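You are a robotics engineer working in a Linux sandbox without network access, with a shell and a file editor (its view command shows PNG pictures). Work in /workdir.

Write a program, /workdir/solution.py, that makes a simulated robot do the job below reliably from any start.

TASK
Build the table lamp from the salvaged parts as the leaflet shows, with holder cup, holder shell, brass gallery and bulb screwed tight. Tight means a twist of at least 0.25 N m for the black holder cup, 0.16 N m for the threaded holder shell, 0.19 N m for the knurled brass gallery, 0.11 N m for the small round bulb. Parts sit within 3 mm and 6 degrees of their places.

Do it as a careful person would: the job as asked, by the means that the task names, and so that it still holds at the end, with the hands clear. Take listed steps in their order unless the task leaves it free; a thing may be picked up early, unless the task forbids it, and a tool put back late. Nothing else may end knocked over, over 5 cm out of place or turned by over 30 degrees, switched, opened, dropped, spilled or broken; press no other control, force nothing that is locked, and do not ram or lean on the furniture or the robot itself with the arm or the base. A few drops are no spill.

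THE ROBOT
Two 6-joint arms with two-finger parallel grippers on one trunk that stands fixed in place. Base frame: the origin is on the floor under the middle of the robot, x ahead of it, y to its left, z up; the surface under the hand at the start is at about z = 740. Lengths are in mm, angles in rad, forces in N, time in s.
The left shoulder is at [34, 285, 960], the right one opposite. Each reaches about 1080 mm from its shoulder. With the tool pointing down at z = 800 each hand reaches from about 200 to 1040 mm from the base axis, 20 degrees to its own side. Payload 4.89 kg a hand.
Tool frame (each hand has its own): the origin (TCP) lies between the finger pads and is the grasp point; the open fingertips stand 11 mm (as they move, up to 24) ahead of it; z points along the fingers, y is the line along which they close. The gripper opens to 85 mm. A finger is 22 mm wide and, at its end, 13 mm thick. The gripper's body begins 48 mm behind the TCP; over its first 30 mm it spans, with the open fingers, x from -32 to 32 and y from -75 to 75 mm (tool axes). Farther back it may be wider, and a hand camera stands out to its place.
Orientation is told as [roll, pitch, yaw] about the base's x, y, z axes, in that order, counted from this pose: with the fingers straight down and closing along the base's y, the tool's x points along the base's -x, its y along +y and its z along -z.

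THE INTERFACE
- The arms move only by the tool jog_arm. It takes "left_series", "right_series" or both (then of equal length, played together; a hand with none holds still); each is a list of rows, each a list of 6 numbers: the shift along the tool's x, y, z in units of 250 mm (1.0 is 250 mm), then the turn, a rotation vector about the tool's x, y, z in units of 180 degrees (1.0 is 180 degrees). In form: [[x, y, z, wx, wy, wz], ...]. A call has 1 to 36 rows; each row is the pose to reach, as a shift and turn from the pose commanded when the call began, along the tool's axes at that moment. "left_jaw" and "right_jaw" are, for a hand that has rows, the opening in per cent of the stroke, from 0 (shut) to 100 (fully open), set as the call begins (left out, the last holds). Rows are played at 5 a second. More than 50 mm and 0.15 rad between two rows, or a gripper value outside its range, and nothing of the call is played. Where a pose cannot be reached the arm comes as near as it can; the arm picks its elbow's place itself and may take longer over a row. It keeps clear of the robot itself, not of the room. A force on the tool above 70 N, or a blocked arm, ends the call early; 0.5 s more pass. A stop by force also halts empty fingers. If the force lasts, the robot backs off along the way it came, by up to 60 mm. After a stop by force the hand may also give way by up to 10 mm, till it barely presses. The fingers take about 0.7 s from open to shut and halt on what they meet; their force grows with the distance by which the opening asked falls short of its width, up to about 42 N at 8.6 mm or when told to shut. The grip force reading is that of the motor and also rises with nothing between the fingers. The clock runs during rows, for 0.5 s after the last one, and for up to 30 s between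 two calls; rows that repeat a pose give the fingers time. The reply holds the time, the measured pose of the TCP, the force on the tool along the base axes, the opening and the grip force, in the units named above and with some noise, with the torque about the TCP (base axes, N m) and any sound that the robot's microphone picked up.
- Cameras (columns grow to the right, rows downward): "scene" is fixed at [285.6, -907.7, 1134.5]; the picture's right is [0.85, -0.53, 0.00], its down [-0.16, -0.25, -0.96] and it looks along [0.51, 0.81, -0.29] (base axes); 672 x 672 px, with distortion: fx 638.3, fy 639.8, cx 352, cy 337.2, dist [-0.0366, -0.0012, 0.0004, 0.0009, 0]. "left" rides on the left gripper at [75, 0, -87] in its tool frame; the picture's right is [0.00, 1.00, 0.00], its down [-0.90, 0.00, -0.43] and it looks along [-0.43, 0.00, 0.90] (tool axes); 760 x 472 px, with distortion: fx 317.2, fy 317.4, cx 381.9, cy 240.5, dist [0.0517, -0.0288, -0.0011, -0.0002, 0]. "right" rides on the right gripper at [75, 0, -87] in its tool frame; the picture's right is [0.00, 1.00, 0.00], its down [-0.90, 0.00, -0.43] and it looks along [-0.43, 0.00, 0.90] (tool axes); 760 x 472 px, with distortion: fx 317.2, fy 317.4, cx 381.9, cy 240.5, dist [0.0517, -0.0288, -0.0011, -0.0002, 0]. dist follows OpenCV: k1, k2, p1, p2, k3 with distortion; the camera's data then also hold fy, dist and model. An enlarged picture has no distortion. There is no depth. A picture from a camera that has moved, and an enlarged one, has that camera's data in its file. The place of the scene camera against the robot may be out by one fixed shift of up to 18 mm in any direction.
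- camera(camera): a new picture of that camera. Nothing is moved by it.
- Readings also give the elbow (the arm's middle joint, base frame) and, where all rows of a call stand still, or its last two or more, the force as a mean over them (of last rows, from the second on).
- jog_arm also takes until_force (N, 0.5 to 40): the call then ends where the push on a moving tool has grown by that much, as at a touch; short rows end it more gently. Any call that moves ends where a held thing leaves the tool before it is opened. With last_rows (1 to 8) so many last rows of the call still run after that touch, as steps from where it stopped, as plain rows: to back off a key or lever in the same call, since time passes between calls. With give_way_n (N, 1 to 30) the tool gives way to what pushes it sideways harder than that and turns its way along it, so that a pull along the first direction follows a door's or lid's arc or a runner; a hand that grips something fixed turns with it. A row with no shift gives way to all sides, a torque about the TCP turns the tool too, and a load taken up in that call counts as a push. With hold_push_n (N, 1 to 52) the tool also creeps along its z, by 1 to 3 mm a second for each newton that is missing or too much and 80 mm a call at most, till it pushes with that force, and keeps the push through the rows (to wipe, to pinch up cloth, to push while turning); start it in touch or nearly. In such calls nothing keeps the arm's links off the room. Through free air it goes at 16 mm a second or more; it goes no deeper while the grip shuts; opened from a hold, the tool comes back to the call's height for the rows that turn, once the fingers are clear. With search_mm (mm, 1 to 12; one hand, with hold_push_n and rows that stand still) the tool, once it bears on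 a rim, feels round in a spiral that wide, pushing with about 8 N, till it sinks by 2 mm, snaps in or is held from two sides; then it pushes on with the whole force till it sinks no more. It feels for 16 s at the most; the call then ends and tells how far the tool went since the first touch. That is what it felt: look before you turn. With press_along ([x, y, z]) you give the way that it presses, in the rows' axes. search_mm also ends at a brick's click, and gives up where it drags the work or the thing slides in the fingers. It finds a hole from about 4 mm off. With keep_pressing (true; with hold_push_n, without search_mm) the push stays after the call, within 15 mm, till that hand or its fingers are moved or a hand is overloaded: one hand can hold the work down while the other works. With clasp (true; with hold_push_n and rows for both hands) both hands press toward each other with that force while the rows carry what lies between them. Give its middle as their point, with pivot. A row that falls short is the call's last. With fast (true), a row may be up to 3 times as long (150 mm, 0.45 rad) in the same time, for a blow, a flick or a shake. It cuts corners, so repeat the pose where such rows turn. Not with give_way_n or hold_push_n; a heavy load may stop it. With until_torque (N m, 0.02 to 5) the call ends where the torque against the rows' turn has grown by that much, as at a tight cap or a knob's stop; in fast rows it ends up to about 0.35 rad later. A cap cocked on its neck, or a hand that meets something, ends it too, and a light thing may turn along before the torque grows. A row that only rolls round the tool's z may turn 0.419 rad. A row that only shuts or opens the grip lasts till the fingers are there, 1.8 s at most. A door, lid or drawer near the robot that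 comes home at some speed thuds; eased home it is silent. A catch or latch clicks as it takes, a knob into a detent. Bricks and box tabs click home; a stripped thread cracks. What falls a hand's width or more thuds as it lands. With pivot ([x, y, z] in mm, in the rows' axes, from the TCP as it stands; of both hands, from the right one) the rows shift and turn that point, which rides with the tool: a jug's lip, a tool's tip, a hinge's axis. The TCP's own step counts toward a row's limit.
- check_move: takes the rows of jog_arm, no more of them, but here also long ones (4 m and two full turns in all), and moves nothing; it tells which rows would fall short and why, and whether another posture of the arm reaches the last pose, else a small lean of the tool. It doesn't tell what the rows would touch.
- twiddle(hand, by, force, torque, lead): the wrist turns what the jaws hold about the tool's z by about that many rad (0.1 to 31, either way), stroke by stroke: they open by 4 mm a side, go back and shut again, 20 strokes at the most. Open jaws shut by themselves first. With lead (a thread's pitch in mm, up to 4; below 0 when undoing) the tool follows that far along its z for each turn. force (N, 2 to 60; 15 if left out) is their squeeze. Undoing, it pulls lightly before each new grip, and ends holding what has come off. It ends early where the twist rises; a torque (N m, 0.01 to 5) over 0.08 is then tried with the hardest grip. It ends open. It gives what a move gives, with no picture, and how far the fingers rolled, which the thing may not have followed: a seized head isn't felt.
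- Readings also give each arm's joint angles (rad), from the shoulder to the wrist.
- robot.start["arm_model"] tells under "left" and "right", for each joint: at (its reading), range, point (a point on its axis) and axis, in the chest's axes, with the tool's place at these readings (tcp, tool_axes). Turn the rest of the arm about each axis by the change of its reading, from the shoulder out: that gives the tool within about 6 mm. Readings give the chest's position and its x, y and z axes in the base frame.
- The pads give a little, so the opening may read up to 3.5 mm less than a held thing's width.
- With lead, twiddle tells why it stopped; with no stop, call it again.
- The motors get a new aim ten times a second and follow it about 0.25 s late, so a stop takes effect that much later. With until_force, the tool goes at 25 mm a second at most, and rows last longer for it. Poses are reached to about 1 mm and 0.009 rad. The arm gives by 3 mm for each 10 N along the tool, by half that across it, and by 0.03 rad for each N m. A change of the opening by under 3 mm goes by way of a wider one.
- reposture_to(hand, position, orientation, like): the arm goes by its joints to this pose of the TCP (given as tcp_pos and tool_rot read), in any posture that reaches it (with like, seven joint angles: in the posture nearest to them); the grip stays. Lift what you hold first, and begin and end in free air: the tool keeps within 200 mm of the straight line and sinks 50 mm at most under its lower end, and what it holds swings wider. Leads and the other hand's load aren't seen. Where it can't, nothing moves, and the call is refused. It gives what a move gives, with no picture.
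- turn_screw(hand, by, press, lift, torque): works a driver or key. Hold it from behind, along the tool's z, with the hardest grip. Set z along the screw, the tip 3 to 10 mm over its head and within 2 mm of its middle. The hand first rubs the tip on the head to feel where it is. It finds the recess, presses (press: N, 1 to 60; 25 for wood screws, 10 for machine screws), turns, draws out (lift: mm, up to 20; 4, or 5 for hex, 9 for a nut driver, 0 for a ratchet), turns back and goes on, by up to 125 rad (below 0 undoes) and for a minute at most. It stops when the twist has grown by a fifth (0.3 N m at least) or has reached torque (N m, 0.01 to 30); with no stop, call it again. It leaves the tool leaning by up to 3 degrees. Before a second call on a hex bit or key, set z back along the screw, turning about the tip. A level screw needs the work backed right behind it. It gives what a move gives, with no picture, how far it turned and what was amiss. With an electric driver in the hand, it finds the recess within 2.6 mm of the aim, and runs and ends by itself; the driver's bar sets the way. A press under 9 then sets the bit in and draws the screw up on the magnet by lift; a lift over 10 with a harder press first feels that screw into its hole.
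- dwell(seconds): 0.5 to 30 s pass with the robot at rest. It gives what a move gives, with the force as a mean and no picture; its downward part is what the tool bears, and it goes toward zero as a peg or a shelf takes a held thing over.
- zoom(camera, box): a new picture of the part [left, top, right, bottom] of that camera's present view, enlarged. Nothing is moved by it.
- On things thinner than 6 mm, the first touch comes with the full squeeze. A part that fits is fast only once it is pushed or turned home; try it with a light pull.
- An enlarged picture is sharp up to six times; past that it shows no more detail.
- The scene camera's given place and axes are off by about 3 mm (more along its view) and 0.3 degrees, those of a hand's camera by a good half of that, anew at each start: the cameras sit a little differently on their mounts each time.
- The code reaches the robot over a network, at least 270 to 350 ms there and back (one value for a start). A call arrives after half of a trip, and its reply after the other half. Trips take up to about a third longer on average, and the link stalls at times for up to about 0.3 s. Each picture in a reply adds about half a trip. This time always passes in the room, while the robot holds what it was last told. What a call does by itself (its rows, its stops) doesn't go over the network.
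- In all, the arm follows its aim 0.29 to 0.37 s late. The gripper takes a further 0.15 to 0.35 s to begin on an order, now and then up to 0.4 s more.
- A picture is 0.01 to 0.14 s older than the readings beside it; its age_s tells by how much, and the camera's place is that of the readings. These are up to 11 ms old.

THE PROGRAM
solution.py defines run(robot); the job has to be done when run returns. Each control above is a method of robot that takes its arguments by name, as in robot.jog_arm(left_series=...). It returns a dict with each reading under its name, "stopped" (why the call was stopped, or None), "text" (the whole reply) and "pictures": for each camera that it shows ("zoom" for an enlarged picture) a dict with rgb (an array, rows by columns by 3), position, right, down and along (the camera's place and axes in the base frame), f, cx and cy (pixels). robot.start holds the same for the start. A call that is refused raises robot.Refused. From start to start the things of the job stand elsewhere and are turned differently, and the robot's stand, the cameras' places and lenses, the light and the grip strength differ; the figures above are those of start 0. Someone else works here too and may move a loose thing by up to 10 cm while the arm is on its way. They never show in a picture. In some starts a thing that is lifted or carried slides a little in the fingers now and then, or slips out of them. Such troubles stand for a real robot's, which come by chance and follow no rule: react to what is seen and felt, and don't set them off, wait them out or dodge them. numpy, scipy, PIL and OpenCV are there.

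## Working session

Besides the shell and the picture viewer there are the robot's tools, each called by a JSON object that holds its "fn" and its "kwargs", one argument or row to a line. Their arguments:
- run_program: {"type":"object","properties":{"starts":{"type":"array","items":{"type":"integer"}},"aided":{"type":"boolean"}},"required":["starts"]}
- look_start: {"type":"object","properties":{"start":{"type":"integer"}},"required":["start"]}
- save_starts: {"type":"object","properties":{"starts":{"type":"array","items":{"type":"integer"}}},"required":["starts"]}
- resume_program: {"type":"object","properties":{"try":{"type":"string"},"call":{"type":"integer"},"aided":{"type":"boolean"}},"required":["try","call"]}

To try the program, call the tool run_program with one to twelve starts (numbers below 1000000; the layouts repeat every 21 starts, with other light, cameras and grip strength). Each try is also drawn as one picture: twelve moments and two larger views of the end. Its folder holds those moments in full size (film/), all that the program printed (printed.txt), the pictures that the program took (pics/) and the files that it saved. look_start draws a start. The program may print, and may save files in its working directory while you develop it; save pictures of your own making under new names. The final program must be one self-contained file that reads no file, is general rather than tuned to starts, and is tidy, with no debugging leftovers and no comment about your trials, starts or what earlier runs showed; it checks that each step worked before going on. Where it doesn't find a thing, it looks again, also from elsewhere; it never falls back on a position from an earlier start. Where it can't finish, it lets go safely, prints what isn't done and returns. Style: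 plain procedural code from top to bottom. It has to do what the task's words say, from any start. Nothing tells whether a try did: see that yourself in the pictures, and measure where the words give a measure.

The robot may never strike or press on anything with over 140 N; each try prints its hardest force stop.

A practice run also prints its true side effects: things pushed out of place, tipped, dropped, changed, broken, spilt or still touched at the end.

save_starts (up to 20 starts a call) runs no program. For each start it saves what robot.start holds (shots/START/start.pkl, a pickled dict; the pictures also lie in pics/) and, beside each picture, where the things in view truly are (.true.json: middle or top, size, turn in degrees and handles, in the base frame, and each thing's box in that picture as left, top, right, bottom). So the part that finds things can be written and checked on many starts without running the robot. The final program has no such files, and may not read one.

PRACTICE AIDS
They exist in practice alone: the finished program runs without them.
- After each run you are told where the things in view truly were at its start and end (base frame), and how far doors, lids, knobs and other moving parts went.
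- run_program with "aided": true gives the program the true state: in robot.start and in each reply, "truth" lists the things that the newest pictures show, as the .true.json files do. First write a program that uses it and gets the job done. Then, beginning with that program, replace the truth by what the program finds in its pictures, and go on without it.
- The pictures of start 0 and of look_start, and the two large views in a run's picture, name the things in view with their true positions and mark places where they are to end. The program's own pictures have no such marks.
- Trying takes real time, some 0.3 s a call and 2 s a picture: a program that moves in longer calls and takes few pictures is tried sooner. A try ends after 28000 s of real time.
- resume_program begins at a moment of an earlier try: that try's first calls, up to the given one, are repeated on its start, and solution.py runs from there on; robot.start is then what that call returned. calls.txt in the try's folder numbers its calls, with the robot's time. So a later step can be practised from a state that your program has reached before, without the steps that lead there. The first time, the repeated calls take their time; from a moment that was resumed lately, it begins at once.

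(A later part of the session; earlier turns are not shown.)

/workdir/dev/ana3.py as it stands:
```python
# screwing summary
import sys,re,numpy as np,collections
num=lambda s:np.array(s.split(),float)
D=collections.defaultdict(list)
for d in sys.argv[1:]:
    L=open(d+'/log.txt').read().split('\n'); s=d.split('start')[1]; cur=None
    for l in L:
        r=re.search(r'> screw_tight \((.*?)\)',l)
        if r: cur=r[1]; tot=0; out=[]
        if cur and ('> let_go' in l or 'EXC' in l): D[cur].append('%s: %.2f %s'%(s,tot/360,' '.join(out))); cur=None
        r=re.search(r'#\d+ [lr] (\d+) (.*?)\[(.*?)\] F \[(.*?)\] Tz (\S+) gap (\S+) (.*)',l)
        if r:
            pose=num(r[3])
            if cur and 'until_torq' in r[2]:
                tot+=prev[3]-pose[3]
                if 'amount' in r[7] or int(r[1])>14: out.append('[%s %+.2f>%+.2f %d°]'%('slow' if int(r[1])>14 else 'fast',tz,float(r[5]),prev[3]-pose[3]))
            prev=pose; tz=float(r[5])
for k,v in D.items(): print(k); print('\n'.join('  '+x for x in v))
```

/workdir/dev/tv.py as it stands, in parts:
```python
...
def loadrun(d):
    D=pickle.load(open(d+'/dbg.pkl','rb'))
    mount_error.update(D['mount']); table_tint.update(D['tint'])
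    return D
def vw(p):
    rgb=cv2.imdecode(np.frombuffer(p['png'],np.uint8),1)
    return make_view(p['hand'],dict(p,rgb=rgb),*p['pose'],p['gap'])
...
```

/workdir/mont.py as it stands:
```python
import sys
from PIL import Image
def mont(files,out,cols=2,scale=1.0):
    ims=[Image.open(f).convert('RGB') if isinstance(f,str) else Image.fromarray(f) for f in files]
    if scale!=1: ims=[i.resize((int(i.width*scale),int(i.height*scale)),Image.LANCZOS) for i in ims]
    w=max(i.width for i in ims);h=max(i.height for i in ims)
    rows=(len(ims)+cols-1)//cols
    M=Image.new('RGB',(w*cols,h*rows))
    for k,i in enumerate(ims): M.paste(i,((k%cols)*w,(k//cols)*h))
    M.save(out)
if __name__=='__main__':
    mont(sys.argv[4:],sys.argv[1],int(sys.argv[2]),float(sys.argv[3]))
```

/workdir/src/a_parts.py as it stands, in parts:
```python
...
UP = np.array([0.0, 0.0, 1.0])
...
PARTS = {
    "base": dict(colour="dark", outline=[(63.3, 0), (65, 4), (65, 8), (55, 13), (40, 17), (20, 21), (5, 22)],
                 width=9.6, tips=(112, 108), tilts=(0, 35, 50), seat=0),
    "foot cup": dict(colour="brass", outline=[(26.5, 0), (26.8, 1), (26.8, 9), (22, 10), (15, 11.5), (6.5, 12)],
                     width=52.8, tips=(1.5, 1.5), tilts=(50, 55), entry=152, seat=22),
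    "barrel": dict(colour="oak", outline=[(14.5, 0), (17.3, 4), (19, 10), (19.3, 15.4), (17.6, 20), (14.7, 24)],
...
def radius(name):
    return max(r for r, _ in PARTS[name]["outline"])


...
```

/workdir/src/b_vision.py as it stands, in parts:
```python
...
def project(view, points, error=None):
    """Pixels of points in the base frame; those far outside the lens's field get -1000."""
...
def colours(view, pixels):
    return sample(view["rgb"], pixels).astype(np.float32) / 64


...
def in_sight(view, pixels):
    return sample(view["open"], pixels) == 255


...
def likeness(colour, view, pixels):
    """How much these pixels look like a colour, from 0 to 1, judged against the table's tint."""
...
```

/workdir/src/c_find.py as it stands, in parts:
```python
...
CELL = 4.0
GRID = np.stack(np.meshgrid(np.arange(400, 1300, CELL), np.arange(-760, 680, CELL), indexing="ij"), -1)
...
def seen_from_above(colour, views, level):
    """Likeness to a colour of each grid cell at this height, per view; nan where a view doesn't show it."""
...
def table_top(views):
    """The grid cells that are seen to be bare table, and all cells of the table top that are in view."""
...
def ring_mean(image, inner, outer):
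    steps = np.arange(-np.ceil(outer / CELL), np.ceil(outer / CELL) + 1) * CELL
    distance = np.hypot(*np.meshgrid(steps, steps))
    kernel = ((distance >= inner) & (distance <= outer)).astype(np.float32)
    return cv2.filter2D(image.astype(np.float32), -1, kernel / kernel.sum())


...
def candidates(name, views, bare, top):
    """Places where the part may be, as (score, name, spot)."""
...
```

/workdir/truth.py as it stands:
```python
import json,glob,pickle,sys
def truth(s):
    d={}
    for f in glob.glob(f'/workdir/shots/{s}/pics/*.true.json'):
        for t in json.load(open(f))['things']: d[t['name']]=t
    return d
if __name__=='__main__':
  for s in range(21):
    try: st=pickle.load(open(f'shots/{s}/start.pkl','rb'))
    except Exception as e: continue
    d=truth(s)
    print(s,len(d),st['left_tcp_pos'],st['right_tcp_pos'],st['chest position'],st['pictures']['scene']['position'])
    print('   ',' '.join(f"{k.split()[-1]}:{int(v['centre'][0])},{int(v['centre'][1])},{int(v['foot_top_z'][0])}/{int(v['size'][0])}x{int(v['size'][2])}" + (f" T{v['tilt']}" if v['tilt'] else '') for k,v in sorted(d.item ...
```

{"fn": "run_program", "kwargs": {
  "starts": [120,121,122,123,124,125,126,127,128,129,130,131],
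  "aided": true
}}

```text
start 120: the program ran to its end; ended at 942 s after 489 calls; force stops 0; side effects: none; picture: runs/018_start120/film.png
truly, at the start (base frame, mm): cast iron lamp base middle [721.0, -15.0, 816.0], turned 93.0 degrees; brass foot cup middle [771.0, 133.0, 746.0], turned 11.0 degrees; turned oak barrel middle [939.0, -145.0, 752.0], turned -13.0 degrees; brown reel insulator middle [694.0, 357.0, 754.0], turned 162.0 degrees; white porcelain disc middle [909.0, -55.0, 747.0], turned 108.0 degrees; green glazed ball middle [852.0, 81.0, 754.0], turned -32.0 degrees; brass neck sleeve middle [872.0, 211.0, 747.0], turned -170.0 degrees; porcelain holder insert middle [721.0, -266.0, 753.0], turned -48.0 degrees; cream glass shade middle [919.0, -265.0, 780.0], turned 100.0 degrees; black holder cup middle [835.0, -38.0, 754.0], turned -55.0 degrees; threaded holder shell middle [734.0, 220.0, 759.0], turned -40.0 degrees; knurled brass gallery middle [808.0, -341.0, 748.0], turned 134.0 degrees; small round bulb middle [858.0, 153.0, 776.0], turned 78.0 degrees
truly, at the end (base frame, mm): cast iron lamp base middle [721.0, -15.0, 816.0], turned 92.0 degrees; brass foot cup middle [724.0, -15.0, 768.0], turned 10.0 degrees; turned oak barrel middle [723.0, -15.0, 786.0], turned -11.0 degrees; brown reel insulator middle [724.0, -15.0, 812.0], turned -137.0 degrees; white porcelain disc middle [724.0, -14.0, 833.0], turned 103.0 degrees; green glazed ball middle [724.0, -15.0, 854.0], turned -32.0 degrees; brass neck sleeve middle [723.0, -15.0, 875.0], turned -162.0 degrees; cream glass shade middle [724.0, -15.0, 969.0], turned 101.0 degrees; black holder cup middle [723.0, -15.0, 896.0], turned -102.0 degrees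; threaded holder shell middle [723.0, -15.0, 923.0], turned -62.0 degrees; knurled brass gallery middle [723.0, -15.0, 927.0], turned -67.0 degrees; small round bulb middle [723.0, -15.0, 957.0], turned 73.0 degrees
MB 183 built 12 sim 942 real 2167

start 121: the program ran to its end; ended at 982 s after 498 calls; force stops 0; side effects: none; picture: runs/018_start121/film.png
truly, at the start (base frame, mm): cast iron lamp base middle [881.0, -97.0, 816.0], turned 33.0 degrees; brass foot cup middle [871.0, 288.0, 746.0], turned -91.0 degrees; turned oak barrel middle [795.0, -427.0, 752.0], turned -175.0 degrees; brown reel insulator middle [746.0, 68.0, 754.0], turned -58.0 degrees; white porcelain disc middle [791.0, -310.0, 747.0], turned -8.0 degrees; green glazed ball middle [808.0, 181.0, 754.0], turned 63.0 degrees; brass neck sleeve middle [931.0, 223.0, 747.0], turned 155.0 degrees; porcelain holder insert middle [1091.0, -368.0, 753.0], turned 161.0 degrees; cream glass shade middle [854.0, -537.0, 780.0], turned 43.0 degrees; black holder cup middle [738.0, -65.0, 754.0], turned -86.0 degrees; threaded holder shell middle [733.0, 253.0, 759.0], turned -66.0 degrees; knurled brass gallery middle [970.0, -256.0, 748.0], turned -90.0 degrees; small round bulb middle [982.0, 134.0, 776.0], turned 139.0 degrees
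truly, at the end (base frame, mm): cast iron lamp base middle [839.0, -139.0, 816.0], turned 39.0 degrees; brass foot cup middle [840.0, -141.0, 768.0], turned -81.0 degrees; turned oak barrel middle [841.0, -141.0, 786.0], turned -175.0 degrees; brown reel insulator middle [840.0, -141.0, 812.0], turned -58.0 degrees; white porcelain disc middle [840.0, -141.0, 833.0], turned -7.0 degrees; green glazed ball middle [841.0, -140.0, 854.0], turned 62.0 degrees; brass neck sleeve middle [840.0, -141.0, 875.0], turned 165.0 degrees; cream glass shade middle [840.0, -140.0, 969.0], turned 43.0 degrees; black holder cup middle [840.0, -141.0, 896.0], turned -127.0 degrees; threaded holder shell middle [840.0, -141.0, 923.0], turned -83.0 degrees; knurled brass gallery middle [840.0, -141.0, 927.0], turned 84.0 degrees; small round bulb middle [840.0, -141.0, 957.0], turned 134.0 degrees
MB 178 built 12 sim 982 real 2289

start 122: the program ran to its end; ended at 908 s after 466 calls; force stops 0; side effects: none; picture: runs/018_start122/film.png
truly, at the start (base frame, mm): cast iron lamp base middle [766.0, -179.0, 816.0], turned -43.0 degrees; brass foot cup middle [711.0, 278.0, 746.0], turned -14.0 degrees; turned oak barrel middle [664.0, -388.0, 752.0], turned -62.0 degrees; brown reel insulator middle [776.0, 4.0, 754.0], turned 47.0 degrees; white porcelain disc middle [1037.0, -355.0, 747.0], turned 168.0 degrees; green glazed ball middle [678.0, 97.0, 754.0], turned 35.0 degrees; brass neck sleeve middle [804.0, 154.0, 747.0], turned -58.0 degrees; porcelain holder insert middle [727.0, -311.0, 753.0], turned -80.0 degrees; cream glass shade middle [869.0, -342.0, 780.0], turned 0.0 degrees; black holder cup middle [924.0, -218.0, 754.0], turned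 128.0 degrees; threaded holder shell middle [864.0, 338.0, 759.0], turned 122.0 degrees; knurled brass gallery middle [740.0, -433.0, 748.0], turned -173.0 degrees; small round bulb middle [937.0, 68.0, 776.0], turned -144.0 degrees; wooden bulb stand middle [895.0, 51.0, 751.0], turned -65.0 degrees
truly, at the end (base frame, mm): cast iron lamp base middle [766.0, -178.0, 816.0], turned -43.0 degrees; brass foot cup middle [765.0, -180.0, 768.0], turned -14.0 degrees; turned oak barrel middle [764.0, -180.0, 786.0], turned -73.0 degrees; brown reel insulator middle [765.0, -180.0, 812.0], turned 46.0 degrees; white porcelain disc middle [765.0, -180.0, 833.0], turned 165.0 degrees; green glazed ball middle [765.0, -180.0, 854.0], turned 35.0 degrees; brass neck sleeve middle [766.0, -180.0, 875.0], turned -23.0 degrees; cream glass shade middle [765.0, -180.0, 969.0], turned 0.0 degrees; black holder cup middle [765.0, -180.0, 896.0], turned 94.0 degrees; threaded holder shell middle [765.0, -180.0, 923.0], turned 129.0 degrees; knurled brass gallery middle [765.0, -180.0, 927.0], turned -7.0 degrees; small round bulb middle [765.0, -180.0, 957.0], turned -158.0 degrees
MB 214 built 12 sim 908 real 2216

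start 123: the program ran to its end; ended at 961 s after 497 calls; force stops 0; side effects: none; picture: runs/018_start123/film.png
truly, at the start (base frame, mm): cast iron lamp base middle [795.0, -144.0, 816.0], turned -128.0 degrees; brass foot cup middle [741.0, 39.0, 746.0], turned -141.0 degrees; turned oak barrel middle [839.0, -299.0, 752.0], turned -154.0 degrees; brown reel insulator middle [834.0, 162.0, 754.0], turned -19.0 degrees; white porcelain disc middle [782.0, -445.0, 747.0], turned -44.0 degrees; green glazed ball middle [888.0, 4.0, 754.0], turned 168.0 degrees; brass neck sleeve middle [838.0, 10.0, 747.0], turned 175.0 degrees; porcelain holder insert middle [741.0, -510.0, 753.0], turned -96.0 degrees; cream glass shade middle [966.0, -426.0, 780.0], turned 80.0 degrees; black holder cup middle [716.0, -303.0, 754.0], turned -109.0 degrees; threaded holder shell middle [780.0, 278.0, 759.0], turned 84.0 degrees; knurled brass gallery middle [868.0, -417.0, 748.0], turned -126.0 degrees; small round bulb middle [1029.0, -107.0, 776.0], turned -80.0 degrees
truly, at the end (base frame, mm): cast iron lamp base middle [795.0, -144.0, 816.0], turned -128.0 degrees; brass foot cup middle [794.0, -142.0, 768.0], turned -142.0 degrees; turned oak barrel middle [793.0, -142.0, 786.0], turned -154.0 degrees; brown reel insulator middle [793.0, -143.0, 812.0], turned 1.0 degrees; white porcelain disc middle [793.0, -142.0, 833.0], turned -40.0 degrees; green glazed ball middle [794.0, -142.0, 854.0], turned 167.0 degrees; brass neck sleeve middle [793.0, -142.0, 875.0], turned 175.0 degrees; cream glass shade middle [794.0, -142.0, 969.0], turned 80.0 degrees; black holder cup middle [794.0, -142.0, 896.0], turned -143.0 degrees; threaded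 holder shell middle [794.0, -142.0, 923.0], turned 135.0 degrees; knurled brass gallery middle [794.0, -142.0, 927.0], turned 43.0 degrees; small round bulb middle [794.0, -142.0, 957.0], turned -82.0 degrees
MB 190 built 12 sim 961 real 2260

start 124: the program ran to its end; ended at 909 s after 490 calls; force stops 0; side effects: none; picture: runs/018_start124/film.png
truly, at the start (base frame, mm): cast iron lamp base middle [696.0, -45.0, 816.0], turned 3.0 degrees; brass foot cup middle [674.0, -245.0, 746.0], turned -108.0 degrees; turned oak barrel middle [947.0, -57.0, 752.0], turned 127.0 degrees; brown reel insulator middle [870.0, -68.0, 754.0], turned -73.0 degrees; white porcelain disc middle [749.0, -462.0, 747.0], turned 10.0 degrees; green glazed ball middle [805.0, 71.0, 754.0], turned 157.0 degrees; brass neck sleeve middle [991.0, 140.0, 747.0], turned -83.0 degrees; porcelain holder insert middle [737.0, -173.0, 753.0], turned -50.0 degrees; cream glass shade middle [885.0, -174.0, 780.0], turned 80.0 degrees; black holder cup middle [864.0, -265.0, 754.0], turned -91.0 degrees; threaded holder shell middle [862.0, 228.0, 759.0], turned 102.0 degrees; knurled brass gallery middle [780.0, -335.0, 748.0], turned 109.0 degrees; small round bulb middle [701.0, 71.0, 776.0], turned 155.0 degrees
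truly, at the end (base frame, mm): cast iron lamp base middle [696.0, -44.0, 816.0], turned 3.0 degrees; brass foot cup middle [696.0, -46.0, 768.0], turned -109.0 degrees; turned oak barrel middle [697.0, -46.0, 786.0], turned 137.0 degrees; brown reel insulator middle [696.0, -47.0, 812.0], turned -73.0 degrees; white porcelain disc middle [696.0, -46.0, 833.0], turned 12.0 degrees; green glazed ball middle [696.0, -46.0, 854.0], turned 157.0 degrees; brass neck sleeve middle [696.0, -46.0, 875.0], turned -84.0 degrees; cream glass shade middle [696.0, -47.0, 969.0], turned 80.0 degrees; black holder cup middle [696.0, -46.0, 896.0], turned -126.0 degrees; threaded holder shell middle [696.0, -46.0, 923.0], turned 94.0 degrees; knurled brass gallery middle [696.0, -46.0, 927.0], turned -78.0 degrees; small round bulb middle [696.0, -46.0, 957.0], turned 156.0 degrees
MB 172 built 12 sim 909 real 2148

start 125: the program ran to its end; ended at 976 s after 494 calls; force stops 0; side effects: none; picture: runs/018_start125/film.png
truly, at the start (base frame, mm): cast iron lamp base middle [702.0, -142.0, 816.0], turned -176.0 degrees; brass foot cup middle [589.0, 44.0, 746.0], turned -138.0 degrees; turned oak barrel middle [751.0, -331.0, 752.0], turned -145.0 degrees; brown reel insulator middle [747.0, 153.0, 754.0], turned -53.0 degrees; white porcelain disc middle [671.0, 50.0, 747.0], turned -25.0 degrees; green glazed ball middle [867.0, -50.0, 754.0], turned -148.0 degrees; brass neck sleeve middle [573.0, 230.0, 747.0], turned -52.0 degrees; porcelain holder insert middle [845.0, -260.0, 753.0], turned -19.0 degrees; cream glass shade middle [872.0, -132.0, 780.0], turned 104.0 degrees; black holder cup middle [589.0, -199.0, 754.0], turned -78.0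 degrees; threaded holder shell middle [801.0, 246.0, 759.0], turned -67.0 degrees; knurled brass gallery middle [866.0, -335.0, 748.0], turned 78.0 degrees; small round bulb middle [778.0, -26.0, 776.0], turned 88.0 degrees; wooden bulb stand middle [830.0, 90.0, 751.0], turned -90.0 degrees
truly, at the end (base frame, mm): cast iron lamp base middle [702.0, -141.0, 816.0], turned -176.0 degrees; brass foot cup middle [702.0, -139.0, 768.0], turned -138.0 degrees; turned oak barrel middle [702.0, -139.0, 786.0], turned -146.0 degrees; brown reel insulator middle [702.0, -139.0, 812.0], turned -73.0 degrees; white porcelain disc middle [703.0, -140.0, 833.0], turned -25.0 degrees; green glazed ball middle [702.0, -140.0, 854.0], turned -148.0 degrees; brass neck sleeve middle [702.0, -139.0, 875.0], turned -51.0 degrees; cream glass shade middle [702.0, -139.0, 969.0], turned 104.0 degrees; black holder cup middle [702.0, -139.0, 896.0], turned -113.0 degrees; threaded holder shell middle [702.0, -139.0, 923.0], turned -77.0 degrees; knurled brass gallery middle [702.0, -139.0, 927.0], turned -116.0 degrees; small round bulb middle [702.0, -139.0, 957.0], turned 87.0 degrees
MB 172 built 12 sim 976 real 2259

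start 126: the program ran to its end; ended at 945 s after 444 calls; force stops 0; side effects: none; picture: runs/018_start126/film.png
truly, at the start (base frame, mm): cast iron lamp base middle [823.0, -72.0, 816.0], turned -95.0 degrees; brass foot cup middle [749.0, 319.0, 746.0], turned 39.0 degrees; turned oak barrel middle [665.0, -306.0, 752.0], turned 100.0 degrees; brown reel insulator middle [726.0, 192.0, 754.0], turned -59.0 degrees; white porcelain disc middle [725.0, -197.0, 747.0], turned -7.0 degrees; green glazed ball middle [618.0, -41.0, 754.0], turned 66.0 degrees; brass neck sleeve middle [651.0, -177.0, 747.0], turned -59.0 degrees; porcelain holder insert middle [816.0, -354.0, 753.0], turned -23.0 degrees; cream glass shade middle [701.0, -484.0, 780.0], turned -121.0 degrees; black holder cup middle [778.0, -278.0, 754.0], turned 74.0 degrees; threaded holder shell middle [854.0, 147.0, 759.0], turned -60.0 degrees; knurled brass gallery middle [904.0, -454.0, 748.0], turned 14.0 degrees; small round bulb middle [711.0, -22.0, 776.0], turned 88.0 degrees
truly, at the end (base frame, mm): cast iron lamp base middle [823.0, -72.0, 816.0], turned -95.0 degrees; brass foot cup middle [820.0, -72.0, 768.0], turned 78.0 degrees; turned oak barrel middle [821.0, -72.0, 786.0], turned 110.0 degrees; brown reel insulator middle [821.0, -71.0, 812.0], turned -69.0 degrees; white porcelain disc middle [821.0, -71.0, 833.0], turned -6.0 degrees; green glazed ball middle [821.0, -71.0, 854.0], turned 66.0 degrees; brass neck sleeve middle [820.0, -71.0, 875.0], turned -59.0 degrees; porcelain holder insert middle [821.0, -71.0, 905.0], turned -46.0 degrees; cream glass shade middle [822.0, -73.0, 969.0], turned -121.0 degrees; black holder cup middle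 [821.0, -72.0, 896.0], turned 28.0 degrees; threaded holder shell middle [821.0, -72.0, 923.0], turned -81.0 degrees; knurled brass gallery middle [821.0, -72.0, 927.0], turned 173.0 degrees; small round bulb middle [821.0, -72.0, 957.0], turned 83.0 degrees
MB 182 built 12 sim 945 real 2256

start 127: the program ran to its end; ended at 978 s after 473 calls; force stops 0; side effects: none; picture: runs/018_start127/film.png
truly, at the start (base frame, mm): cast iron lamp base middle [838.0, -111.0, 816.0], turned 95.0 degrees; brass foot cup middle [791.0, 65.0, 746.0], turned 35.0 degrees; turned oak barrel middle [665.0, -163.0, 752.0], turned -111.0 degrees; brown reel insulator middle [684.0, -36.0, 754.0], turned 152.0 degrees; white porcelain disc middle [785.0, -298.0, 747.0], turned -112.0 degrees; green glazed ball middle [693.0, 126.0, 754.0], turned 105.0 degrees; brass neck sleeve middle [873.0, 129.0, 747.0], turned 13.0 degrees; porcelain holder insert middle [635.0, -257.0, 753.0], turned 123.0 degrees; cream glass shade middle [681.0, -481.0, 780.0], turned 54.0 degrees; black holder cup middle [876.0, -246.0, 754.0], turned 40.0 degrees; threaded holder shell middle [662.0, 59.0, 759.0], turned 11.0 degrees; knurled brass gallery middle [687.0, -367.0, 748.0], turned -124.0 degrees; small round bulb middle [827.0, 194.0, 776.0], turned -64.0 degrees
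truly, at the end (base frame, mm): cast iron lamp base middle [839.0, -108.0, 816.0], turned 94.0 degrees; brass foot cup middle [841.0, -108.0, 768.0], turned 45.0 degrees; turned oak barrel middle [841.0, -108.0, 786.0], turned -125.0 degrees; brown reel insulator middle [842.0, -108.0, 812.0], turned 141.0 degrees; white porcelain disc middle [841.0, -109.0, 833.0], turned -114.0 degrees; green glazed ball middle [842.0, -109.0, 854.0], turned 104.0 degrees; brass neck sleeve middle [842.0, -108.0, 875.0], turned -36.0 degrees; cream glass shade middle [842.0, -108.0, 969.0], turned 53.0 degrees; black holder cup middle [841.0, -108.0, 896.0], turned -4.0 degrees; threaded holder shell middle [841.0, -108.0, 923.0], turned -5.0 degrees; knurled brass gallery middle [841.0, -108.0, 927.0], turned 42.0 degrees; small round bulb middle [841.0, -108.0, 957.0], turned -58.0 degrees
MB 211 built 12 sim 978 real 2356

start 128: the program ran to its end; ended at 916 s after 479 calls; force stops 0; side effects: none; picture: runs/018_start128/film.png
truly, at the start (base frame, mm): cast iron lamp base middle [840.0, -153.0, 816.0], turned -106.0 degrees; brass foot cup middle [602.0, -87.0, 746.0], turned 43.0 degrees; turned oak barrel middle [844.0, -506.0, 752.0], turned 137.0 degrees; brown reel insulator middle [828.0, 136.0, 754.0], turned -65.0 degrees; white porcelain disc middle [857.0, -417.0, 747.0], turned -78.0 degrees; green glazed ball middle [688.0, -36.0, 754.0], turned 101.0 degrees; brass neck sleeve middle [710.0, -172.0, 747.0], turned 128.0 degrees; porcelain holder insert middle [661.0, -403.0, 753.0], turned -114.0 degrees; cream glass shade middle [631.0, -261.0, 780.0], turned -58.0 degrees; black holder cup middle [737.0, -285.0, 754.0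], turned 102.0 degrees; threaded holder shell middle [707.0, 196.0, 759.0], turned -85.0 degrees; knurled brass gallery middle [742.0, -547.0, 748.0], turned 150.0 degrees; small round bulb middle [719.0, 43.0, 776.0], turned 19.0 degrees; wooden bulb stand middle [880.0, -10.0, 751.0], turned -90.0 degrees
truly, at the end (base frame, mm): cast iron lamp base middle [840.0, -152.0, 816.0], turned -108.0 degrees; brass foot cup middle [838.0, -150.0, 768.0], turned 60.0 degrees; turned oak barrel middle [839.0, -151.0, 786.0], turned 137.0 degrees; brown reel insulator middle [839.0, -151.0, 812.0], turned -66.0 degrees; white porcelain disc middle [839.0, -152.0, 833.0], turned -80.0 degrees; green glazed ball middle [838.0, -151.0, 854.0], turned 99.0 degrees; brass neck sleeve middle [838.0, -151.0, 875.0], turned 126.0 degrees; cream glass shade middle [839.0, -151.0, 969.0], turned -58.0 degrees; black holder cup middle [839.0, -151.0, 896.0], turned 58.0 degrees; threaded holder shell middle [839.0, -151.0, 923.0], turned -104.0 degrees; knurled brass gallery middle [839.0, -151.0, 927.0], turned -46.0 degrees; small round bulb middle [839.0, -151.0, 957.0], turned 17.0 degrees
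MB 196 built 12 sim 916 real 2264

start 129: the program ran to its end; ended at 902 s after 485 calls; force stops 0; side effects: none; picture: runs/018_start129/film.png
truly, at the start (base frame, mm): cast iron lamp base middle [718.0, -187.0, 816.0], turned -86.0 degrees; brass foot cup middle [762.0, 83.0, 746.0], turned -170.0 degrees; turned oak barrel middle [767.0, -518.0, 752.0], turned 31.0 degrees; brown reel insulator middle [889.0, 197.0, 754.0], turned 49.0 degrees; white porcelain disc middle [860.0, -278.0, 747.0], turned -126.0 degrees; green glazed ball middle [876.0, -158.0, 754.0], turned 116.0 degrees; brass neck sleeve middle [609.0, -25.0, 747.0], turned 31.0 degrees; porcelain holder insert middle [757.0, -449.0, 753.0], turned -173.0 degrees; cream glass shade middle [663.0, -382.0, 780.0], turned -149.0 degrees; black holder cup middle [591.0, -124.0, 754.0], turned -26.0 degrees; threaded holder shell middle [737.0, 196.0, 759.0], turned 157.0 degrees; knurled brass gallery middle [790.0, -365.0, 748.0], turned -72.0 degrees; small round bulb middle [716.0, -22.0, 776.0], turned -10.0 degrees
truly, at the end (base frame, mm): cast iron lamp base middle [718.0, -187.0, 816.0], turned -87.0 degrees; brass foot cup middle [716.0, -187.0, 768.0], turned -171.0 degrees; turned oak barrel middle [715.0, -187.0, 786.0], turned 31.0 degrees; brown reel insulator middle [716.0, -187.0, 812.0], turned 45.0 degrees; white porcelain disc middle [716.0, -186.0, 833.0], turned -127.0 degrees; green glazed ball middle [715.0, -187.0, 854.0], turned 116.0 degrees; brass neck sleeve middle [715.0, -186.0, 875.0], turned 30.0 degrees; cream glass shade middle [716.0, -186.0, 969.0], turned -149.0 degrees; black holder cup middle [716.0, -187.0, 896.0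], turned -71.0 degrees; threaded holder shell middle [716.0, -187.0, 923.0], turned 140.0 degrees; knurled brass gallery middle [716.0, -187.0, 927.0], turned 89.0 degrees; small round bulb middle [716.0, -187.0, 957.0], turned -15.0 degrees
MB 192 built 12 sim 902 real 2184

start 130: the program ran to its end; ended at 910 s after 482 calls; force stops 0; side effects: none; picture: runs/018_start130/film.png
truly, at the start (base frame, mm): cast iron lamp base middle [731.0, -30.0, 816.0], turned -177.0 degrees; brass foot cup middle [791.0, 132.0, 746.0], turned -126.0 degrees; turned oak barrel middle [682.0, 107.0, 752.0], turned -47.0 degrees; brown reel insulator middle [859.0, 3.0, 754.0], turned 0.0 degrees; white porcelain disc middle [775.0, -408.0, 747.0], turned -88.0 degrees; green glazed ball middle [610.0, -105.0, 754.0], turned -18.0 degrees; brass neck sleeve middle [689.0, 224.0, 747.0], turned -108.0 degrees; porcelain holder insert middle [848.0, -250.0, 753.0], turned -124.0 degrees; cream glass shade middle [833.0, -168.0, 780.0], turned -48.0 degrees; black holder cup middle [742.0, -272.0, 754.0], turned -12.0 degrees; threaded holder shell middle [663.0, 380.0, 759.0], turned 71.0 degrees; knurled brass gallery middle [864.0, -357.0, 748.0], turned -151.0 degrees; small round bulb middle [824.0, 262.0, 776.0], turned -162.0 degrees; wooden bulb stand middle [880.0, 140.0, 751.0], turned -90.0 degrees
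truly, at the end (base frame, mm): cast iron lamp base middle [731.0, -29.0, 816.0], turned -177.0 degrees; brass foot cup middle [732.0, -28.0, 768.0], turned -126.0 degrees; turned oak barrel middle [732.0, -28.0, 786.0], turned -36.0 degrees; brown reel insulator middle [732.0, -27.0, 812.0], turned 0.0 degrees; white porcelain disc middle [731.0, -28.0, 833.0], turned -88.0 degrees; green glazed ball middle [731.0, -27.0, 854.0], turned -17.0 degrees; brass neck sleeve middle [732.0, -27.0, 875.0], turned -108.0 degrees; cream glass shade middle [732.0, -27.0, 969.0], turned -45.0 degrees; black holder cup middle [731.0, -27.0, 896.0], turned -58.0 degrees; threaded holder shell middle [731.0, -27.0, 923.0], turned 50.0 degrees; knurled brass gallery middle [731.0, -27.0, 927.0], turned 14.0 degrees; small round bulb middle [731.0, -27.0, 957.0], turned -168.0 degrees
Trying again: the barrel slipped out of the fingers
MB 203 built 12 sim 910 real 2228

start 131: the program ran to its end; ended at 1186 s after 634 calls; force stops 0; side effects: none; picture: runs/018_start131/film.png
truly, at the start (base frame, mm): cast iron lamp base middle [854.0, 57.0, 816.0], turned -10.0 degrees; brass foot cup middle [851.0, 322.0, 746.0], turned 125.0 degrees; turned oak barrel middle [841.0, -173.0, 752.0], turned -110.0 degrees; brown reel insulator middle [634.0, 414.0, 754.0], turned -46.0 degrees; white porcelain disc middle [667.0, -149.0, 747.0], turned 23.0 degrees; green glazed ball middle [738.0, 71.0, 754.0], turned 90.0 degrees; brass neck sleeve middle [692.0, 324.0, 747.0], turned 124.0 degrees; porcelain holder insert middle [597.0, -18.0, 753.0], turned 64.0 degrees; cream glass shade middle [709.0, -308.0, 780.0], turned -50.0 degrees; black holder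 cup middle [916.0, -78.0, 754.0], turned -162.0 degrees; threaded holder shell middle [675.0, 146.0, 759.0], turned -170.0 degrees; knurled brass gallery middle [818.0, -93.0, 748.0], turned 13.0 degrees; small round bulb middle [693.0, 253.0, 776.0], turned 27.0 degrees; wooden bulb stand middle [880.0, 190.0, 751.0], turned -90.0 degrees
truly, at the end (base frame, mm): cast iron lamp base middle [703.0, -36.0, 816.0], turned -18.0 degrees; brass foot cup middle [702.0, -38.0, 768.0], turned 110.0 degrees; turned oak barrel middle [701.0, -38.0, 786.0], turned -115.0 degrees; brown reel insulator middle [702.0, -38.0, 812.0], turned -2.0 degrees; white porcelain disc middle [701.0, -38.0, 833.0], turned 21.0 degrees; green glazed ball middle [702.0, -38.0, 854.0], turned 84.0 degrees; brass neck sleeve middle [702.0, -37.0, 875.0], turned 118.0 degrees; cream glass shade middle [702.0, -38.0, 969.0], turned -53.0 degrees; black holder cup middle [702.0, -38.0, 896.0], turned 145.0 degrees; threaded holder shell middle [702.0, -38.0, 923.0], turned 171.0 degrees; knurled brass gallery middle [702.0, -38.0, 927.0], turned -178.0 degrees; small round bulb middle [702.0, -38.0, 957.0], turned 23.0 degrees
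Trying again: the gallery slipped out of the fingers
MB 200 built 12 sim 1186 real 2556
```

```bash
cd /workdir; cp -r src src_v3; python3 dev/ana3.py runs/018_*; cat > dev/ana5.py <<'E'
# unplanned moves, high forces, stand_ups
import sys,re,numpy as np
num=lambda s:np.array(s.split(),float)
for d in sys.argv[1:]:
    L=open(d+'/log.txt').read().split('\n'); cur=None; out=[]; F=[]; ctx=''
    for l in L:
        r=re.search(r'> (\w+) \((.*?)\)',l)
        if r:
            ctx=r[1]
            if r[1] in('fetch','screw_tight','stand_up'): cur=r[2]
            if r[1]=='pick_up': cur=r[2].split(', ')[1]
            if r[1] in('stand_up','survey','shift','make_way') and float(l.split()[0])>5: out.append('%s %s(%s)'%(l.split()[0],r[1],r[2][:12]))
        r=re.search(r' T (.*?) \[(.*?)\] tilt (\S+) yaw (\S+) *(.*)',l)
        if r and r[1]!=cur and not r[5] and float(r[2].split()[2])<745: out.append('%s MOVED %s %s in %s/%s'%(l.split()[0],r[1],num(r[2])[:2],ctx,cur))
        r=re.search(r'F \[(.*?)\]',l)
        if r: F.append((np.linalg.norm(num(r[1])).round(),l.split()[0],ctx,cur))
        if 'EXC' in l or 'still_there False' in l or 'on_lamp False' in l or 'onto_lamp False' in l: out.append(' '.join(l.split())[:80])
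    print(d[-3:],'maxF',[(float(f[0]),)+f[1:] for f in sorted(F)[::-1][:2]],'searches',sum('search_mm' in l for l in L)); print('    '+' | '.join(out))
E
python3 dev/ana5.py runs/018_*
```

```text
holder cup
  120: 4.08 [fast -0.01>-0.23 184°] [slow -0.01>-0.34 12°]
  121: 4.08 [fast -0.02>-0.18 182°] [slow -0.02>-0.30 13°]
  122: 4.11 [fast -0.02>-0.19 185°] [slow +0.01>-0.31 21°]
  123: 4.11 [fast +0.01>-0.20 188°] [slow +0.03>-0.32 18°]
  124: 4.07 [fast +0.01>-0.25 183°] [slow +0.01>-0.33 10°]
  125: 4.11 [fast +0.02>-0.20 189°] [slow +0.01>-0.34 19°]
  126: 4.10 [fast -0.03>-0.18 185°] [slow -0.02>-0.32 18°]
  127: 4.08 [fast +0.03>-0.25 191°] [slow -0.03>-0.32 5°]
  128: 4.09 [fast +0.02>-0.19 186°] [slow -0.02>-0.33 15°]
  129: 4.11 [fast +0.01>-0.17 185°] [slow +0.02>-0.27 21°] [slow -0.06>-0.31 3°]
  130: 4.09 [fast -0.06>-0.18 182°] [slow +0.02>-0.33 18°]
  131: 4.09 [fast -0.02>-0.19 185°] [slow -0.01>-0.27 11°] [slow -0.01>-0.16 2°] [slow +0.11>-0.32 1°]
shell
  120: 3.02 [fast +0.01>-0.13 119°] [slow +0.00>-0.26 13°]
  121: 3.01 [fast -0.02>-0.15 121°] [slow +0.01>-0.29 10°]
  122: 3.04 [fast +0.00>-0.23 128°] [slow +0.00>-0.27 12°]
  123: 3.02 [fast -0.02>-0.21 123°] [slow +0.03>-0.23 8°]
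  124: 2.99 [fast -0.01>-0.23 117°] [slow -0.01>-0.30 4°]
  125: 3.02 [fast -0.01>-0.11 120°] [slow -0.01>-0.29 12°]
  126: 3.01 [fast +0.02>-0.11 120°] [slow -0.03>-0.26 9°]
  127: 3.04 [fast +0.00>-0.06 124°] [slow -0.02>-0.24 16°]
  128: 2.99 [fast +0.02>-0.25 119°] [slow +0.01>-0.29 3°]
  129: 3.00 [fast +0.00>-0.19 117°] [slow +0.02>-0.32 7°]
  130: 3.02 [fast +0.01>-0.12 119°] [slow +0.00>-0.27 12°]
  131: 3.02 [fast +0.03>-0.07 120°] [slow -0.02>-0.27 13°]
gallery
  120: 2.51 [fast -0.02>-0.17 256°] [slow +0.02>-0.26 12°]
  121: 2.50 [fast -0.02>-0.23 255°] [slow -0.03>-0.27 7°]
  122: 2.54 [fast +0.00>-0.14 257°] [slow +0.01>-0.32 19°]
  123: 2.52 [fast +0.00>-0.16 255°] [slow +0.00>-0.30 16°]
  124: 2.52 [fast -0.03>-0.17 255°] [slow -0.03>-0.26 14°]
  125: 2.54 [fast +0.05>-0.17 258°] [slow +0.00>-0.28 20°]
  126: 2.53 [fast -0.02>-0.07 257°] [slow +0.00>-0.28 15°]
  127: 2.52 [fast -0.02>-0.08 258°] [slow +0.01>-0.27 13°]
  128: 2.53 [fast +0.00>-0.07 257°] [slow +0.06>-0.31 17°]
  129: 2.52 [fast +0.02>-0.16 258°] [slow +0.06>-0.28 12°]
  130: 2.53 [fast -0.04>-0.18 263°] [slow +0.00>-0.29 12°]
  131: 2.51 [fast -0.01>-0.19 256°] [slow +0.03>-0.27 10°]
bulb
  120: 2.02 [fast +0.01>-0.04 77°] [slow +0.01>-0.19 12°]
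  121: 2.02 [fast -0.01>-0.04 77°] [slow -0.03>-0.16 13°]
  122: 2.03 [fast -0.05>-0.12 79°] [slow +0.01>-0.12 12°] [slow +0.01>-0.22 3°]
  123: 2.00 [fast -0.01>-0.17 79°] [slow +0.00>-0.22 6°]
  124: 2.00 [fast -0.02>-0.17 75°] [slow +0.05>-0.19 6°]
  125: 2.01 [fast -0.02>-0.13 77°] [slow +0.02>-0.20 9°]
  126: 2.02 [fast +0.00>-0.03 79°] [slow +0.02>-0.21 12°]
  127: 2.00 [fast +0.02>-0.13 76°] [slow -0.03>-0.22 8°]
  128: 2.01 [fast +0.02>-0.13 76°] [slow +0.04>-0.20 10°]
  129: 2.02 [fast +0.04>-0.06 78°] [slow +0.01>-0.19 12°]
  130: 2.02 [fast +0.03>-0.08 77°] [slow +0.02>-0.21 12°]
  131: 2.01 [fast +0.03>-0.08 76°] [slow +0.00>-0.18 11°]
120 maxF [(7.0, '652.6', 'still_there', 'shell'), (7.0, '490.1', 'still_there', 'holder cup')] searches 3
    
121 maxF [(18.0, '106.0', 'set_down', 'base'), (16.0, '107.8', 'set_down', 'base')] searches 1
    59.5 shift(base, <funct)
122 maxF [(6.0, '610.0', 'still_there', 'shell'), (6.0, '405.4', 'still_there', 'holder cup')] searches 1
    
123 maxF [(8.0, '507.1', 'still_there', 'holder cup'), (6.0, '461.5', 'still_there', 'holder cup')] searches 4
    255.6 < still_there False | 258.2 stand_up(disc)
124 maxF [(9.0, '430.0', 'still_there', 'holder cup'), (7.0, '627.5', 'still_there', 'shell')] searches 0
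    230.9 < still_there False | 233.4 stand_up(disc)
125 maxF [(7.0, '647.1', 'still_there', 'shell'), (6.0, '479.1', 'still_there', 'holder cup')] searches 4
    
126 maxF [(6.0, '490.5', 'still_there', 'holder cup'), (5.0, '764.6', 'still_there', 'gallery')] searches 3
    
127 maxF [(10.0, '733.0', 'lower_onto_lamp', 'gallery'), (6.0, '627.0', 'still_there', 'shell')] searches 3
    659.3 < still_there False | 662.3 stand_up(gallery)
128 maxF [(8.0, '699.3', 'lower_onto_lamp', 'gallery'), (6.0, '724.3', 'still_there', 'gallery')] searches 2
    
129 maxF [(6.0, '809.1', 'still_there', 'bulb'), (6.0, '473.7', 'still_there', 'holder cup')] searches 1
    
130 maxF [(8.0, '681.5', 'lower_onto_lamp', 'gallery'), (7.0, '455.2', 'still_there', 'holder cup')] searches 3
    169.9 EXC RuntimeError('the barrel slipped out of the fingers')
131 maxF [(16.0, '189.0', 'set_down', 'base'), (16.0, '187.3', 'set_down', 'base')] searches 1
    57.8 survey(-50) | 148.8 shift(base, <funct) | 784.3 MOVED base [702.4 -37.9] in still_there/shell | 817.5 EXC RuntimeError('the gallery slipped out of the fingers') | 841.1 < seen_on_lamp False | 841.1 survey(0) | 900.5 stand_up(gallery)
```

```bash
cd /workdir; grep -h "< find_parts" runs/018_start131/log.txt | head -5 | cut -c1-520 | sed 's/ 740\. *//g; s/  */ /g'; grep -hoE "(thud|crack|click|clink|snap)[a-z ]*" runs/018_*/log.txt | sort | uniq -c; grep -B6 "EXC.*slipped" runs/018_*/log.txt | grep -E " T |left the" | cut -c14-170
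```

```text
 57.8 < find_parts {holder cup [914.1 -79.2], gallery [816.9 -94.7], shell [674.5 144.6], ball [737.1 69.2], barrel [ 839.4 -174.1 ], base [853.5 54.3], disc [ 665.3 -151.2 ], foot cup [850.3 322.5], bulb [692.5 252.5], sleeve [689.4 324.7], reel [632.8 414.7], shade [ 709.2 -309. ], insert [1069.5 -225.6 ]}
 57.8 < find_parts {shell [674. 145.6], bulb [692.3 252.4], barrel [ 840.1 -173. ], reel [633. 413.3], foot cup [850. 322.1], ball [736.9 70.5], holder cup [914.7 -77.8], gallery [817.2 -93.4], base [853.1 55.4], sleeve [690.5 324.1], disc [ 665.2 -149.6 ], shade [ 708.9 -308.5 ]}
 57.8 < find_parts {shell [674. 145.6], bulb [692.4 252.4], barrel [ 840.1 -173. ], foot cup [850. 322.1], reel [633. 413.3], ball [736.9 70.5], gallery [817.2 -93.4], holder cup [914.7 -77.8], base [853.1 55.4], sleeve [690.5 324.1], disc [ 665.2 -149.6 ], shade [ 708.9 -308.5 ]}
 148.8 < find_parts {shell [674.1 145.6], bulb [692.4 252.5], barrel [ 840.1 -172.9 ], gallery [817.2 -93.5], reel [633. 413.3], holder cup [914.8 -77.8], foot cup [850.1 322.3], ball [737.1 70.3], base [853.2 55.3], disc [ 665.4 -149.6 ], sleeve [690.6 324.1], shade [ 708.8 -308.6 ], insert [595.2 -17.8]}
 900.5 < find_parts {bulb [692.2 252.6], gallery [818.3 -92.5], base [701. -38.1], shade [ 708.9 -308.4 ]}
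      2 thud
t130/log.txt- 169.9           T barrel [731. -28. 772.] tilt 2 yaw -39.0 
t131/log.txt- 817.5        #446 r 5  [818.7 -94.2 858.5 170.   -0.2] F [0.  0.  0.7] Tz 0.02 gap 0.0 ng left the tool; the commanded pose is now the measured
```

View /workdir/runs/018_start131/film.png

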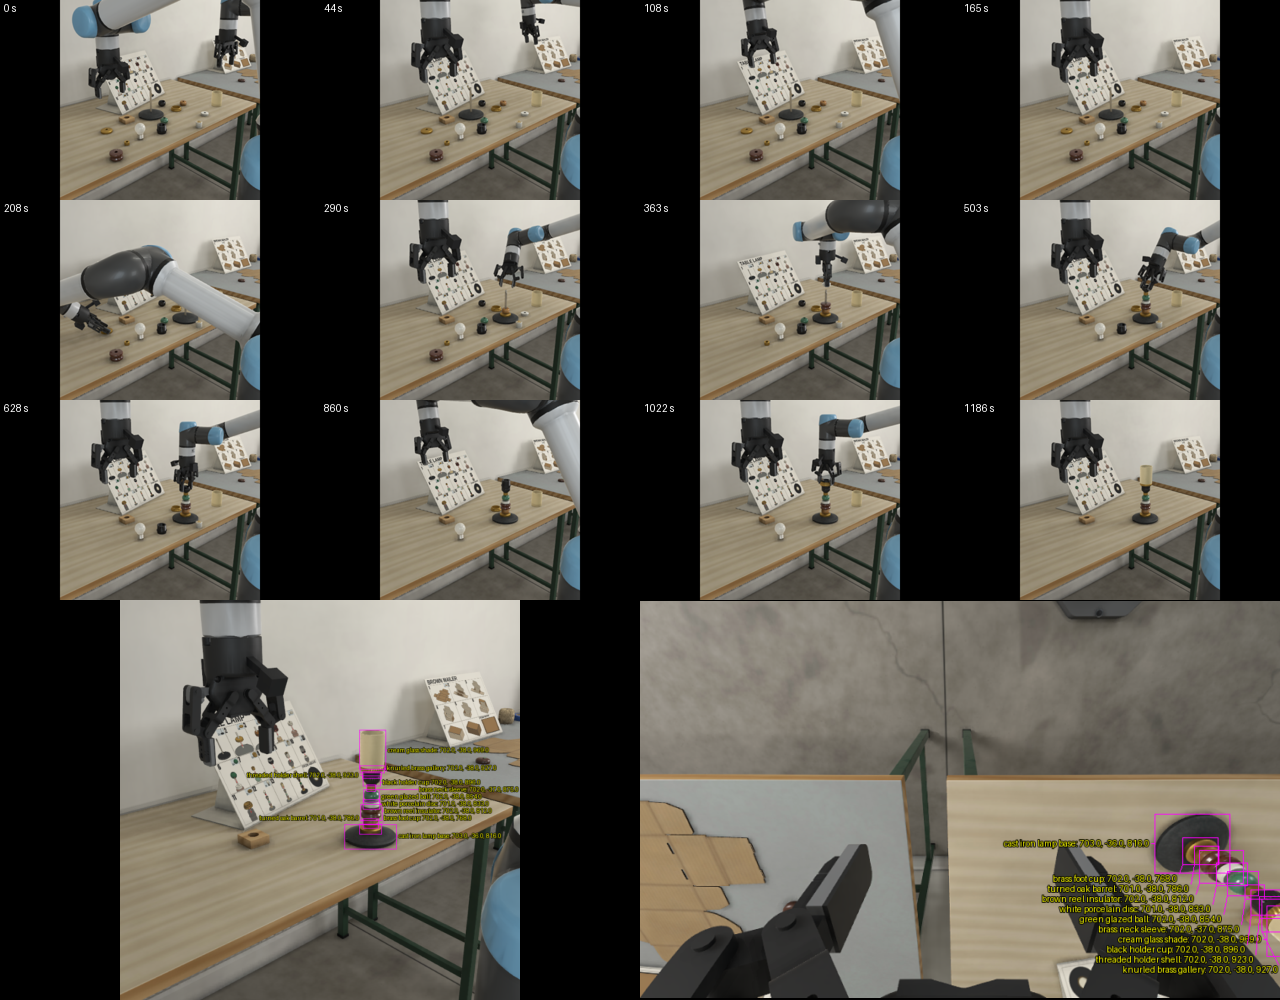

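```bash
cd /workdir/dev; cat > v16.py <<'E'
exec(open('tv.py').read())
for d in sys.argv[1:]:
    D=loadrun(d); P=[p for p in D['pics'] if p['ctx'] and p['ctx'][0][0]=='survey'][:10]; V=[vw(p) for p in P]; T=P[-1]['T']; table=table_top(V); out=[]
    for n in PARTS:
        C=sorted(candidates(n,V,*table),key=lambda c:-c[0])
        who=lambda s:min(((np.linalg.norm(s[:2]-q[0][:2]),m) for m,q in T.items() if m in PARTS))
        good=[c[0] for c in C if who(c[2])[1]==n and who(c[2])[0]<10]+[0]; other=[c[0] for c in C if who(c[2])[0]<30 and who(c[2])[1]!=n]+[0]; junk=[c[0] for c in C if who(c[2])[0]>=30]+[0]
        if good[0]<.55 or junk[0]>.25 or other[0]>good[0]-.15: out.append('%s %s true %.2f other %.2f junk %.2f'%(n,T[n][0][:2].round(),good[0],other[0],junk[0]))
    print(d[-3:],' | '.join(out),flush=True)
E
export OMP_NUM_THREADS=1 OPENBLAS_NUM_THREADS=1; python3 v16.py ../runs/018_* > /tmp/o1 & python3 v16.py ../runs/014_* ../runs/016_* > /tmp/o2; wait; cat /tmp/o1 /tmp/o2
```

```text
120 barrel [ 939. -145.] true 0.90 other 0.00 junk 0.31
121 barrel [ 795. -427.] true 0.95 other 0.00 junk 0.32 | shade [ 854. -537.] true 0.49 other 0.00 junk 0.08
122 shade [ 869. -342.] true 0.44 other 0.00 junk 0.10
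123 barrel [ 839. -299.] true 0.91 other 0.00 junk 0.31 | sleeve [838.  10.] true 0.81 other 0.27 junk 0.27 | insert [ 741. -510.] true 0.53 other 0.36 junk 0.16
124 barrel [947. -57.] true 0.93 other 0.00 junk 0.29
125 barrel [ 751. -331.] true 0.89 other 0.00 junk 0.27 | bulb [778. -26.] true 0.87 other 0.00 junk 0.27 | shade [ 872. -132.] true 0.50 other 0.03 junk 0.00
126 barrel [ 665. -306.] true 0.90 other 0.11 junk 0.29 | bulb [711. -22.] true 0.84 other 0.14 junk 0.27 | shade [ 701. -484.] true 0.43 other 0.00 junk 0.13
127 barrel [ 665. -163.] true 0.91 other 0.13 junk 0.27 | shade [ 681. -481.] true 0.44 other 0.07 junk 0.09
128 barrel [ 844. -506.] true 0.92 other 0.12 junk 0.29 | sleeve [ 710. -172.] true 0.76 other 0.23 junk 0.26 | insert [ 661. -403.] true 0.51 other 0.39 junk 0.25 | bulb [719.  43.] true 0.86 other 0.18 junk 0.26
129 sleeve [609. -25.] true 0.87 other 0.25 junk 0.29 | shade [ 663. -382.] true 0.43 other 0.00 junk 0.07
130 barrel [682. 107.] true 0.86 other 0.00 junk 0.30
131 barrel [ 841. -173.] true 0.91 other 0.17 junk 0.29 | insert [597. -18.] true 0.00 other 0.30 junk 0.20 | shade [ 709. -308.] true 0.48 other 0.00 junk 0.05
t12 barrel [ 896. -503.] true 0.92 other 0.00 junk 0.30
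t26 barrel [ 841. -173.] true 0.91 other 0.18 junk 0.27 | insert [597. -18.] true 0.00 other 0.33 junk 0.17 | shade [ 709. -308.] true 0.47 other 0.00 junk 0.13
t28 barrel [ 704. -227.] true 0.90 other 0.20 junk 0.29
t35 barrel [ 777. -193.] true 0.89 other 0.14 junk 0.26 | insert [ 637. -396.] true 0.54 other 0.37 junk 0.23
t36 barrel [ 939. -145.] true 0.91 other 0.00 junk 0.29 | insert [ 721. -266.] true 0.66 other 0.34 junk 0.26
t37 barrel [ 795. -427.] true 0.93 other 0.00 junk 0.29 | insert [1091. -368.] true 0.50 other 0.29 junk 0.20
t38 shade [ 869. -342.] true 0.45 other 0.00 junk 0.00
t39 barrel [ 839. -299.] true 0.91 other 0.00 junk 0.31 | sleeve [838.  10.] true 0.87 other 0.27 junk 0.26 | insert [ 741. -510.] true 0.66 other 0.38 junk 0.36 | shade [ 966. -426.] true 0.51 other 0.00 junk 0.12
t40 barrel [947. -57.] true 0.89 other 0.00 junk 0.29 | insert [ 737. -173.] true 0.71 other 0.38 junk 0.31
t41 barrel [ 751. -331.] true 0.89 other 0.00 junk 0.26
rt8 barrel [ 704. -155.] true 0.90 other 0.00 junk 0.27 | insert [ 618. -243.] true 0.63 other 0.37 junk 0.28 | bulb [944. 186.] true 0.86 other 0.00 junk 0.25
rt9 barrel [ 713. -237.] true 0.89 other 0.00 junk 0.29 | insert [565.  -6.] true 0.49 other 0.30 junk 0.24 | shade [ 611. -172.] true 0.43 other 0.00 junk 0.00
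111 barrel [ 710. -373.] true 0.87 other 0.00 junk 0.29 | insert [ 721. -486.] true 0.57 other 0.31 junk 0.30 | shade [ 852. -243.] true 0.54 other 0.00 junk 0.09
112 barrel [ 704. -227.] true 0.91 other 0.10 junk 0.34
113 barrel [ 704. -155.] true 0.89 other 0.00 junk 0.27 | bulb [944. 186.] true 0.86 other 0.13 junk 0.25
```

```bash
cd /workdir/dev; cat > v17.py <<'E'
exec(open('tv.py').read())
d=sys.argv[1]; n=sys.argv[2]
D=loadrun(d); P=[p for p in D['pics'] if p['ctx'] and p['ctx'][0][0]=='survey'][:10]; V=[vw(p) for p in P]; T=P[-1]['T']; bare,top=table_top(V)
c=T[n][0]; cell=tuple(np.round((c[:2]-GRID[0,0])/CELL).astype(int)); L=seen_from_above(PARTS[n]['colour'],V,25); print(cell,L[:,cell[0],cell[1]],top[cell]); mean=np.nansum(L,0)/np.maximum(np.isfinite(L).sum(0),1); size=radius(n)
blob=ring_mean(mean,.6*size,size-1)-ring_mean(mean,size+4,size+12); around = ring_mean(bare, size + 12, size + 35) / np.maximum(ring_mean(top, size + 12, size + 35), 0.3); print('blob',blob[cell],'around',around[cell])
ims=[]
for v in V:
    px=project(v,(c+UP*13)[None]); g=np.stack(np.meshgrid(np.arange(-60,60,.6),np.arange(-60,60,.6)),-1)+px[0]
    if in_sight(v,px[None]).all(): ims+= [colours(v,g).clip(0,255).astype(np.uint8),np.dstack([likeness(PARTS[n]['colour'],v,g)*255]*3).astype(np.uint8)]
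w=(slice(cell[0]-25,cell[0]+25),slice(cell[1]-25,cell[1]+25))
for m in (bare,top,mean,blob): ims.append(cv2.resize(np.dstack([np.clip(m[w],0,1)*255]*3).astype(np.uint8),(200,200),interpolation=0))
mont(ims,'/tmp/a.png',6)
E
python3 v17.py ../runs/018_start131 insert
```

```text
(np.int64(49), np.int64(186)) [ nan  nan 0.   0.57 0.    nan  nan 0.    nan 0.25] True
blob 0.24983811 around 0.9236363
```

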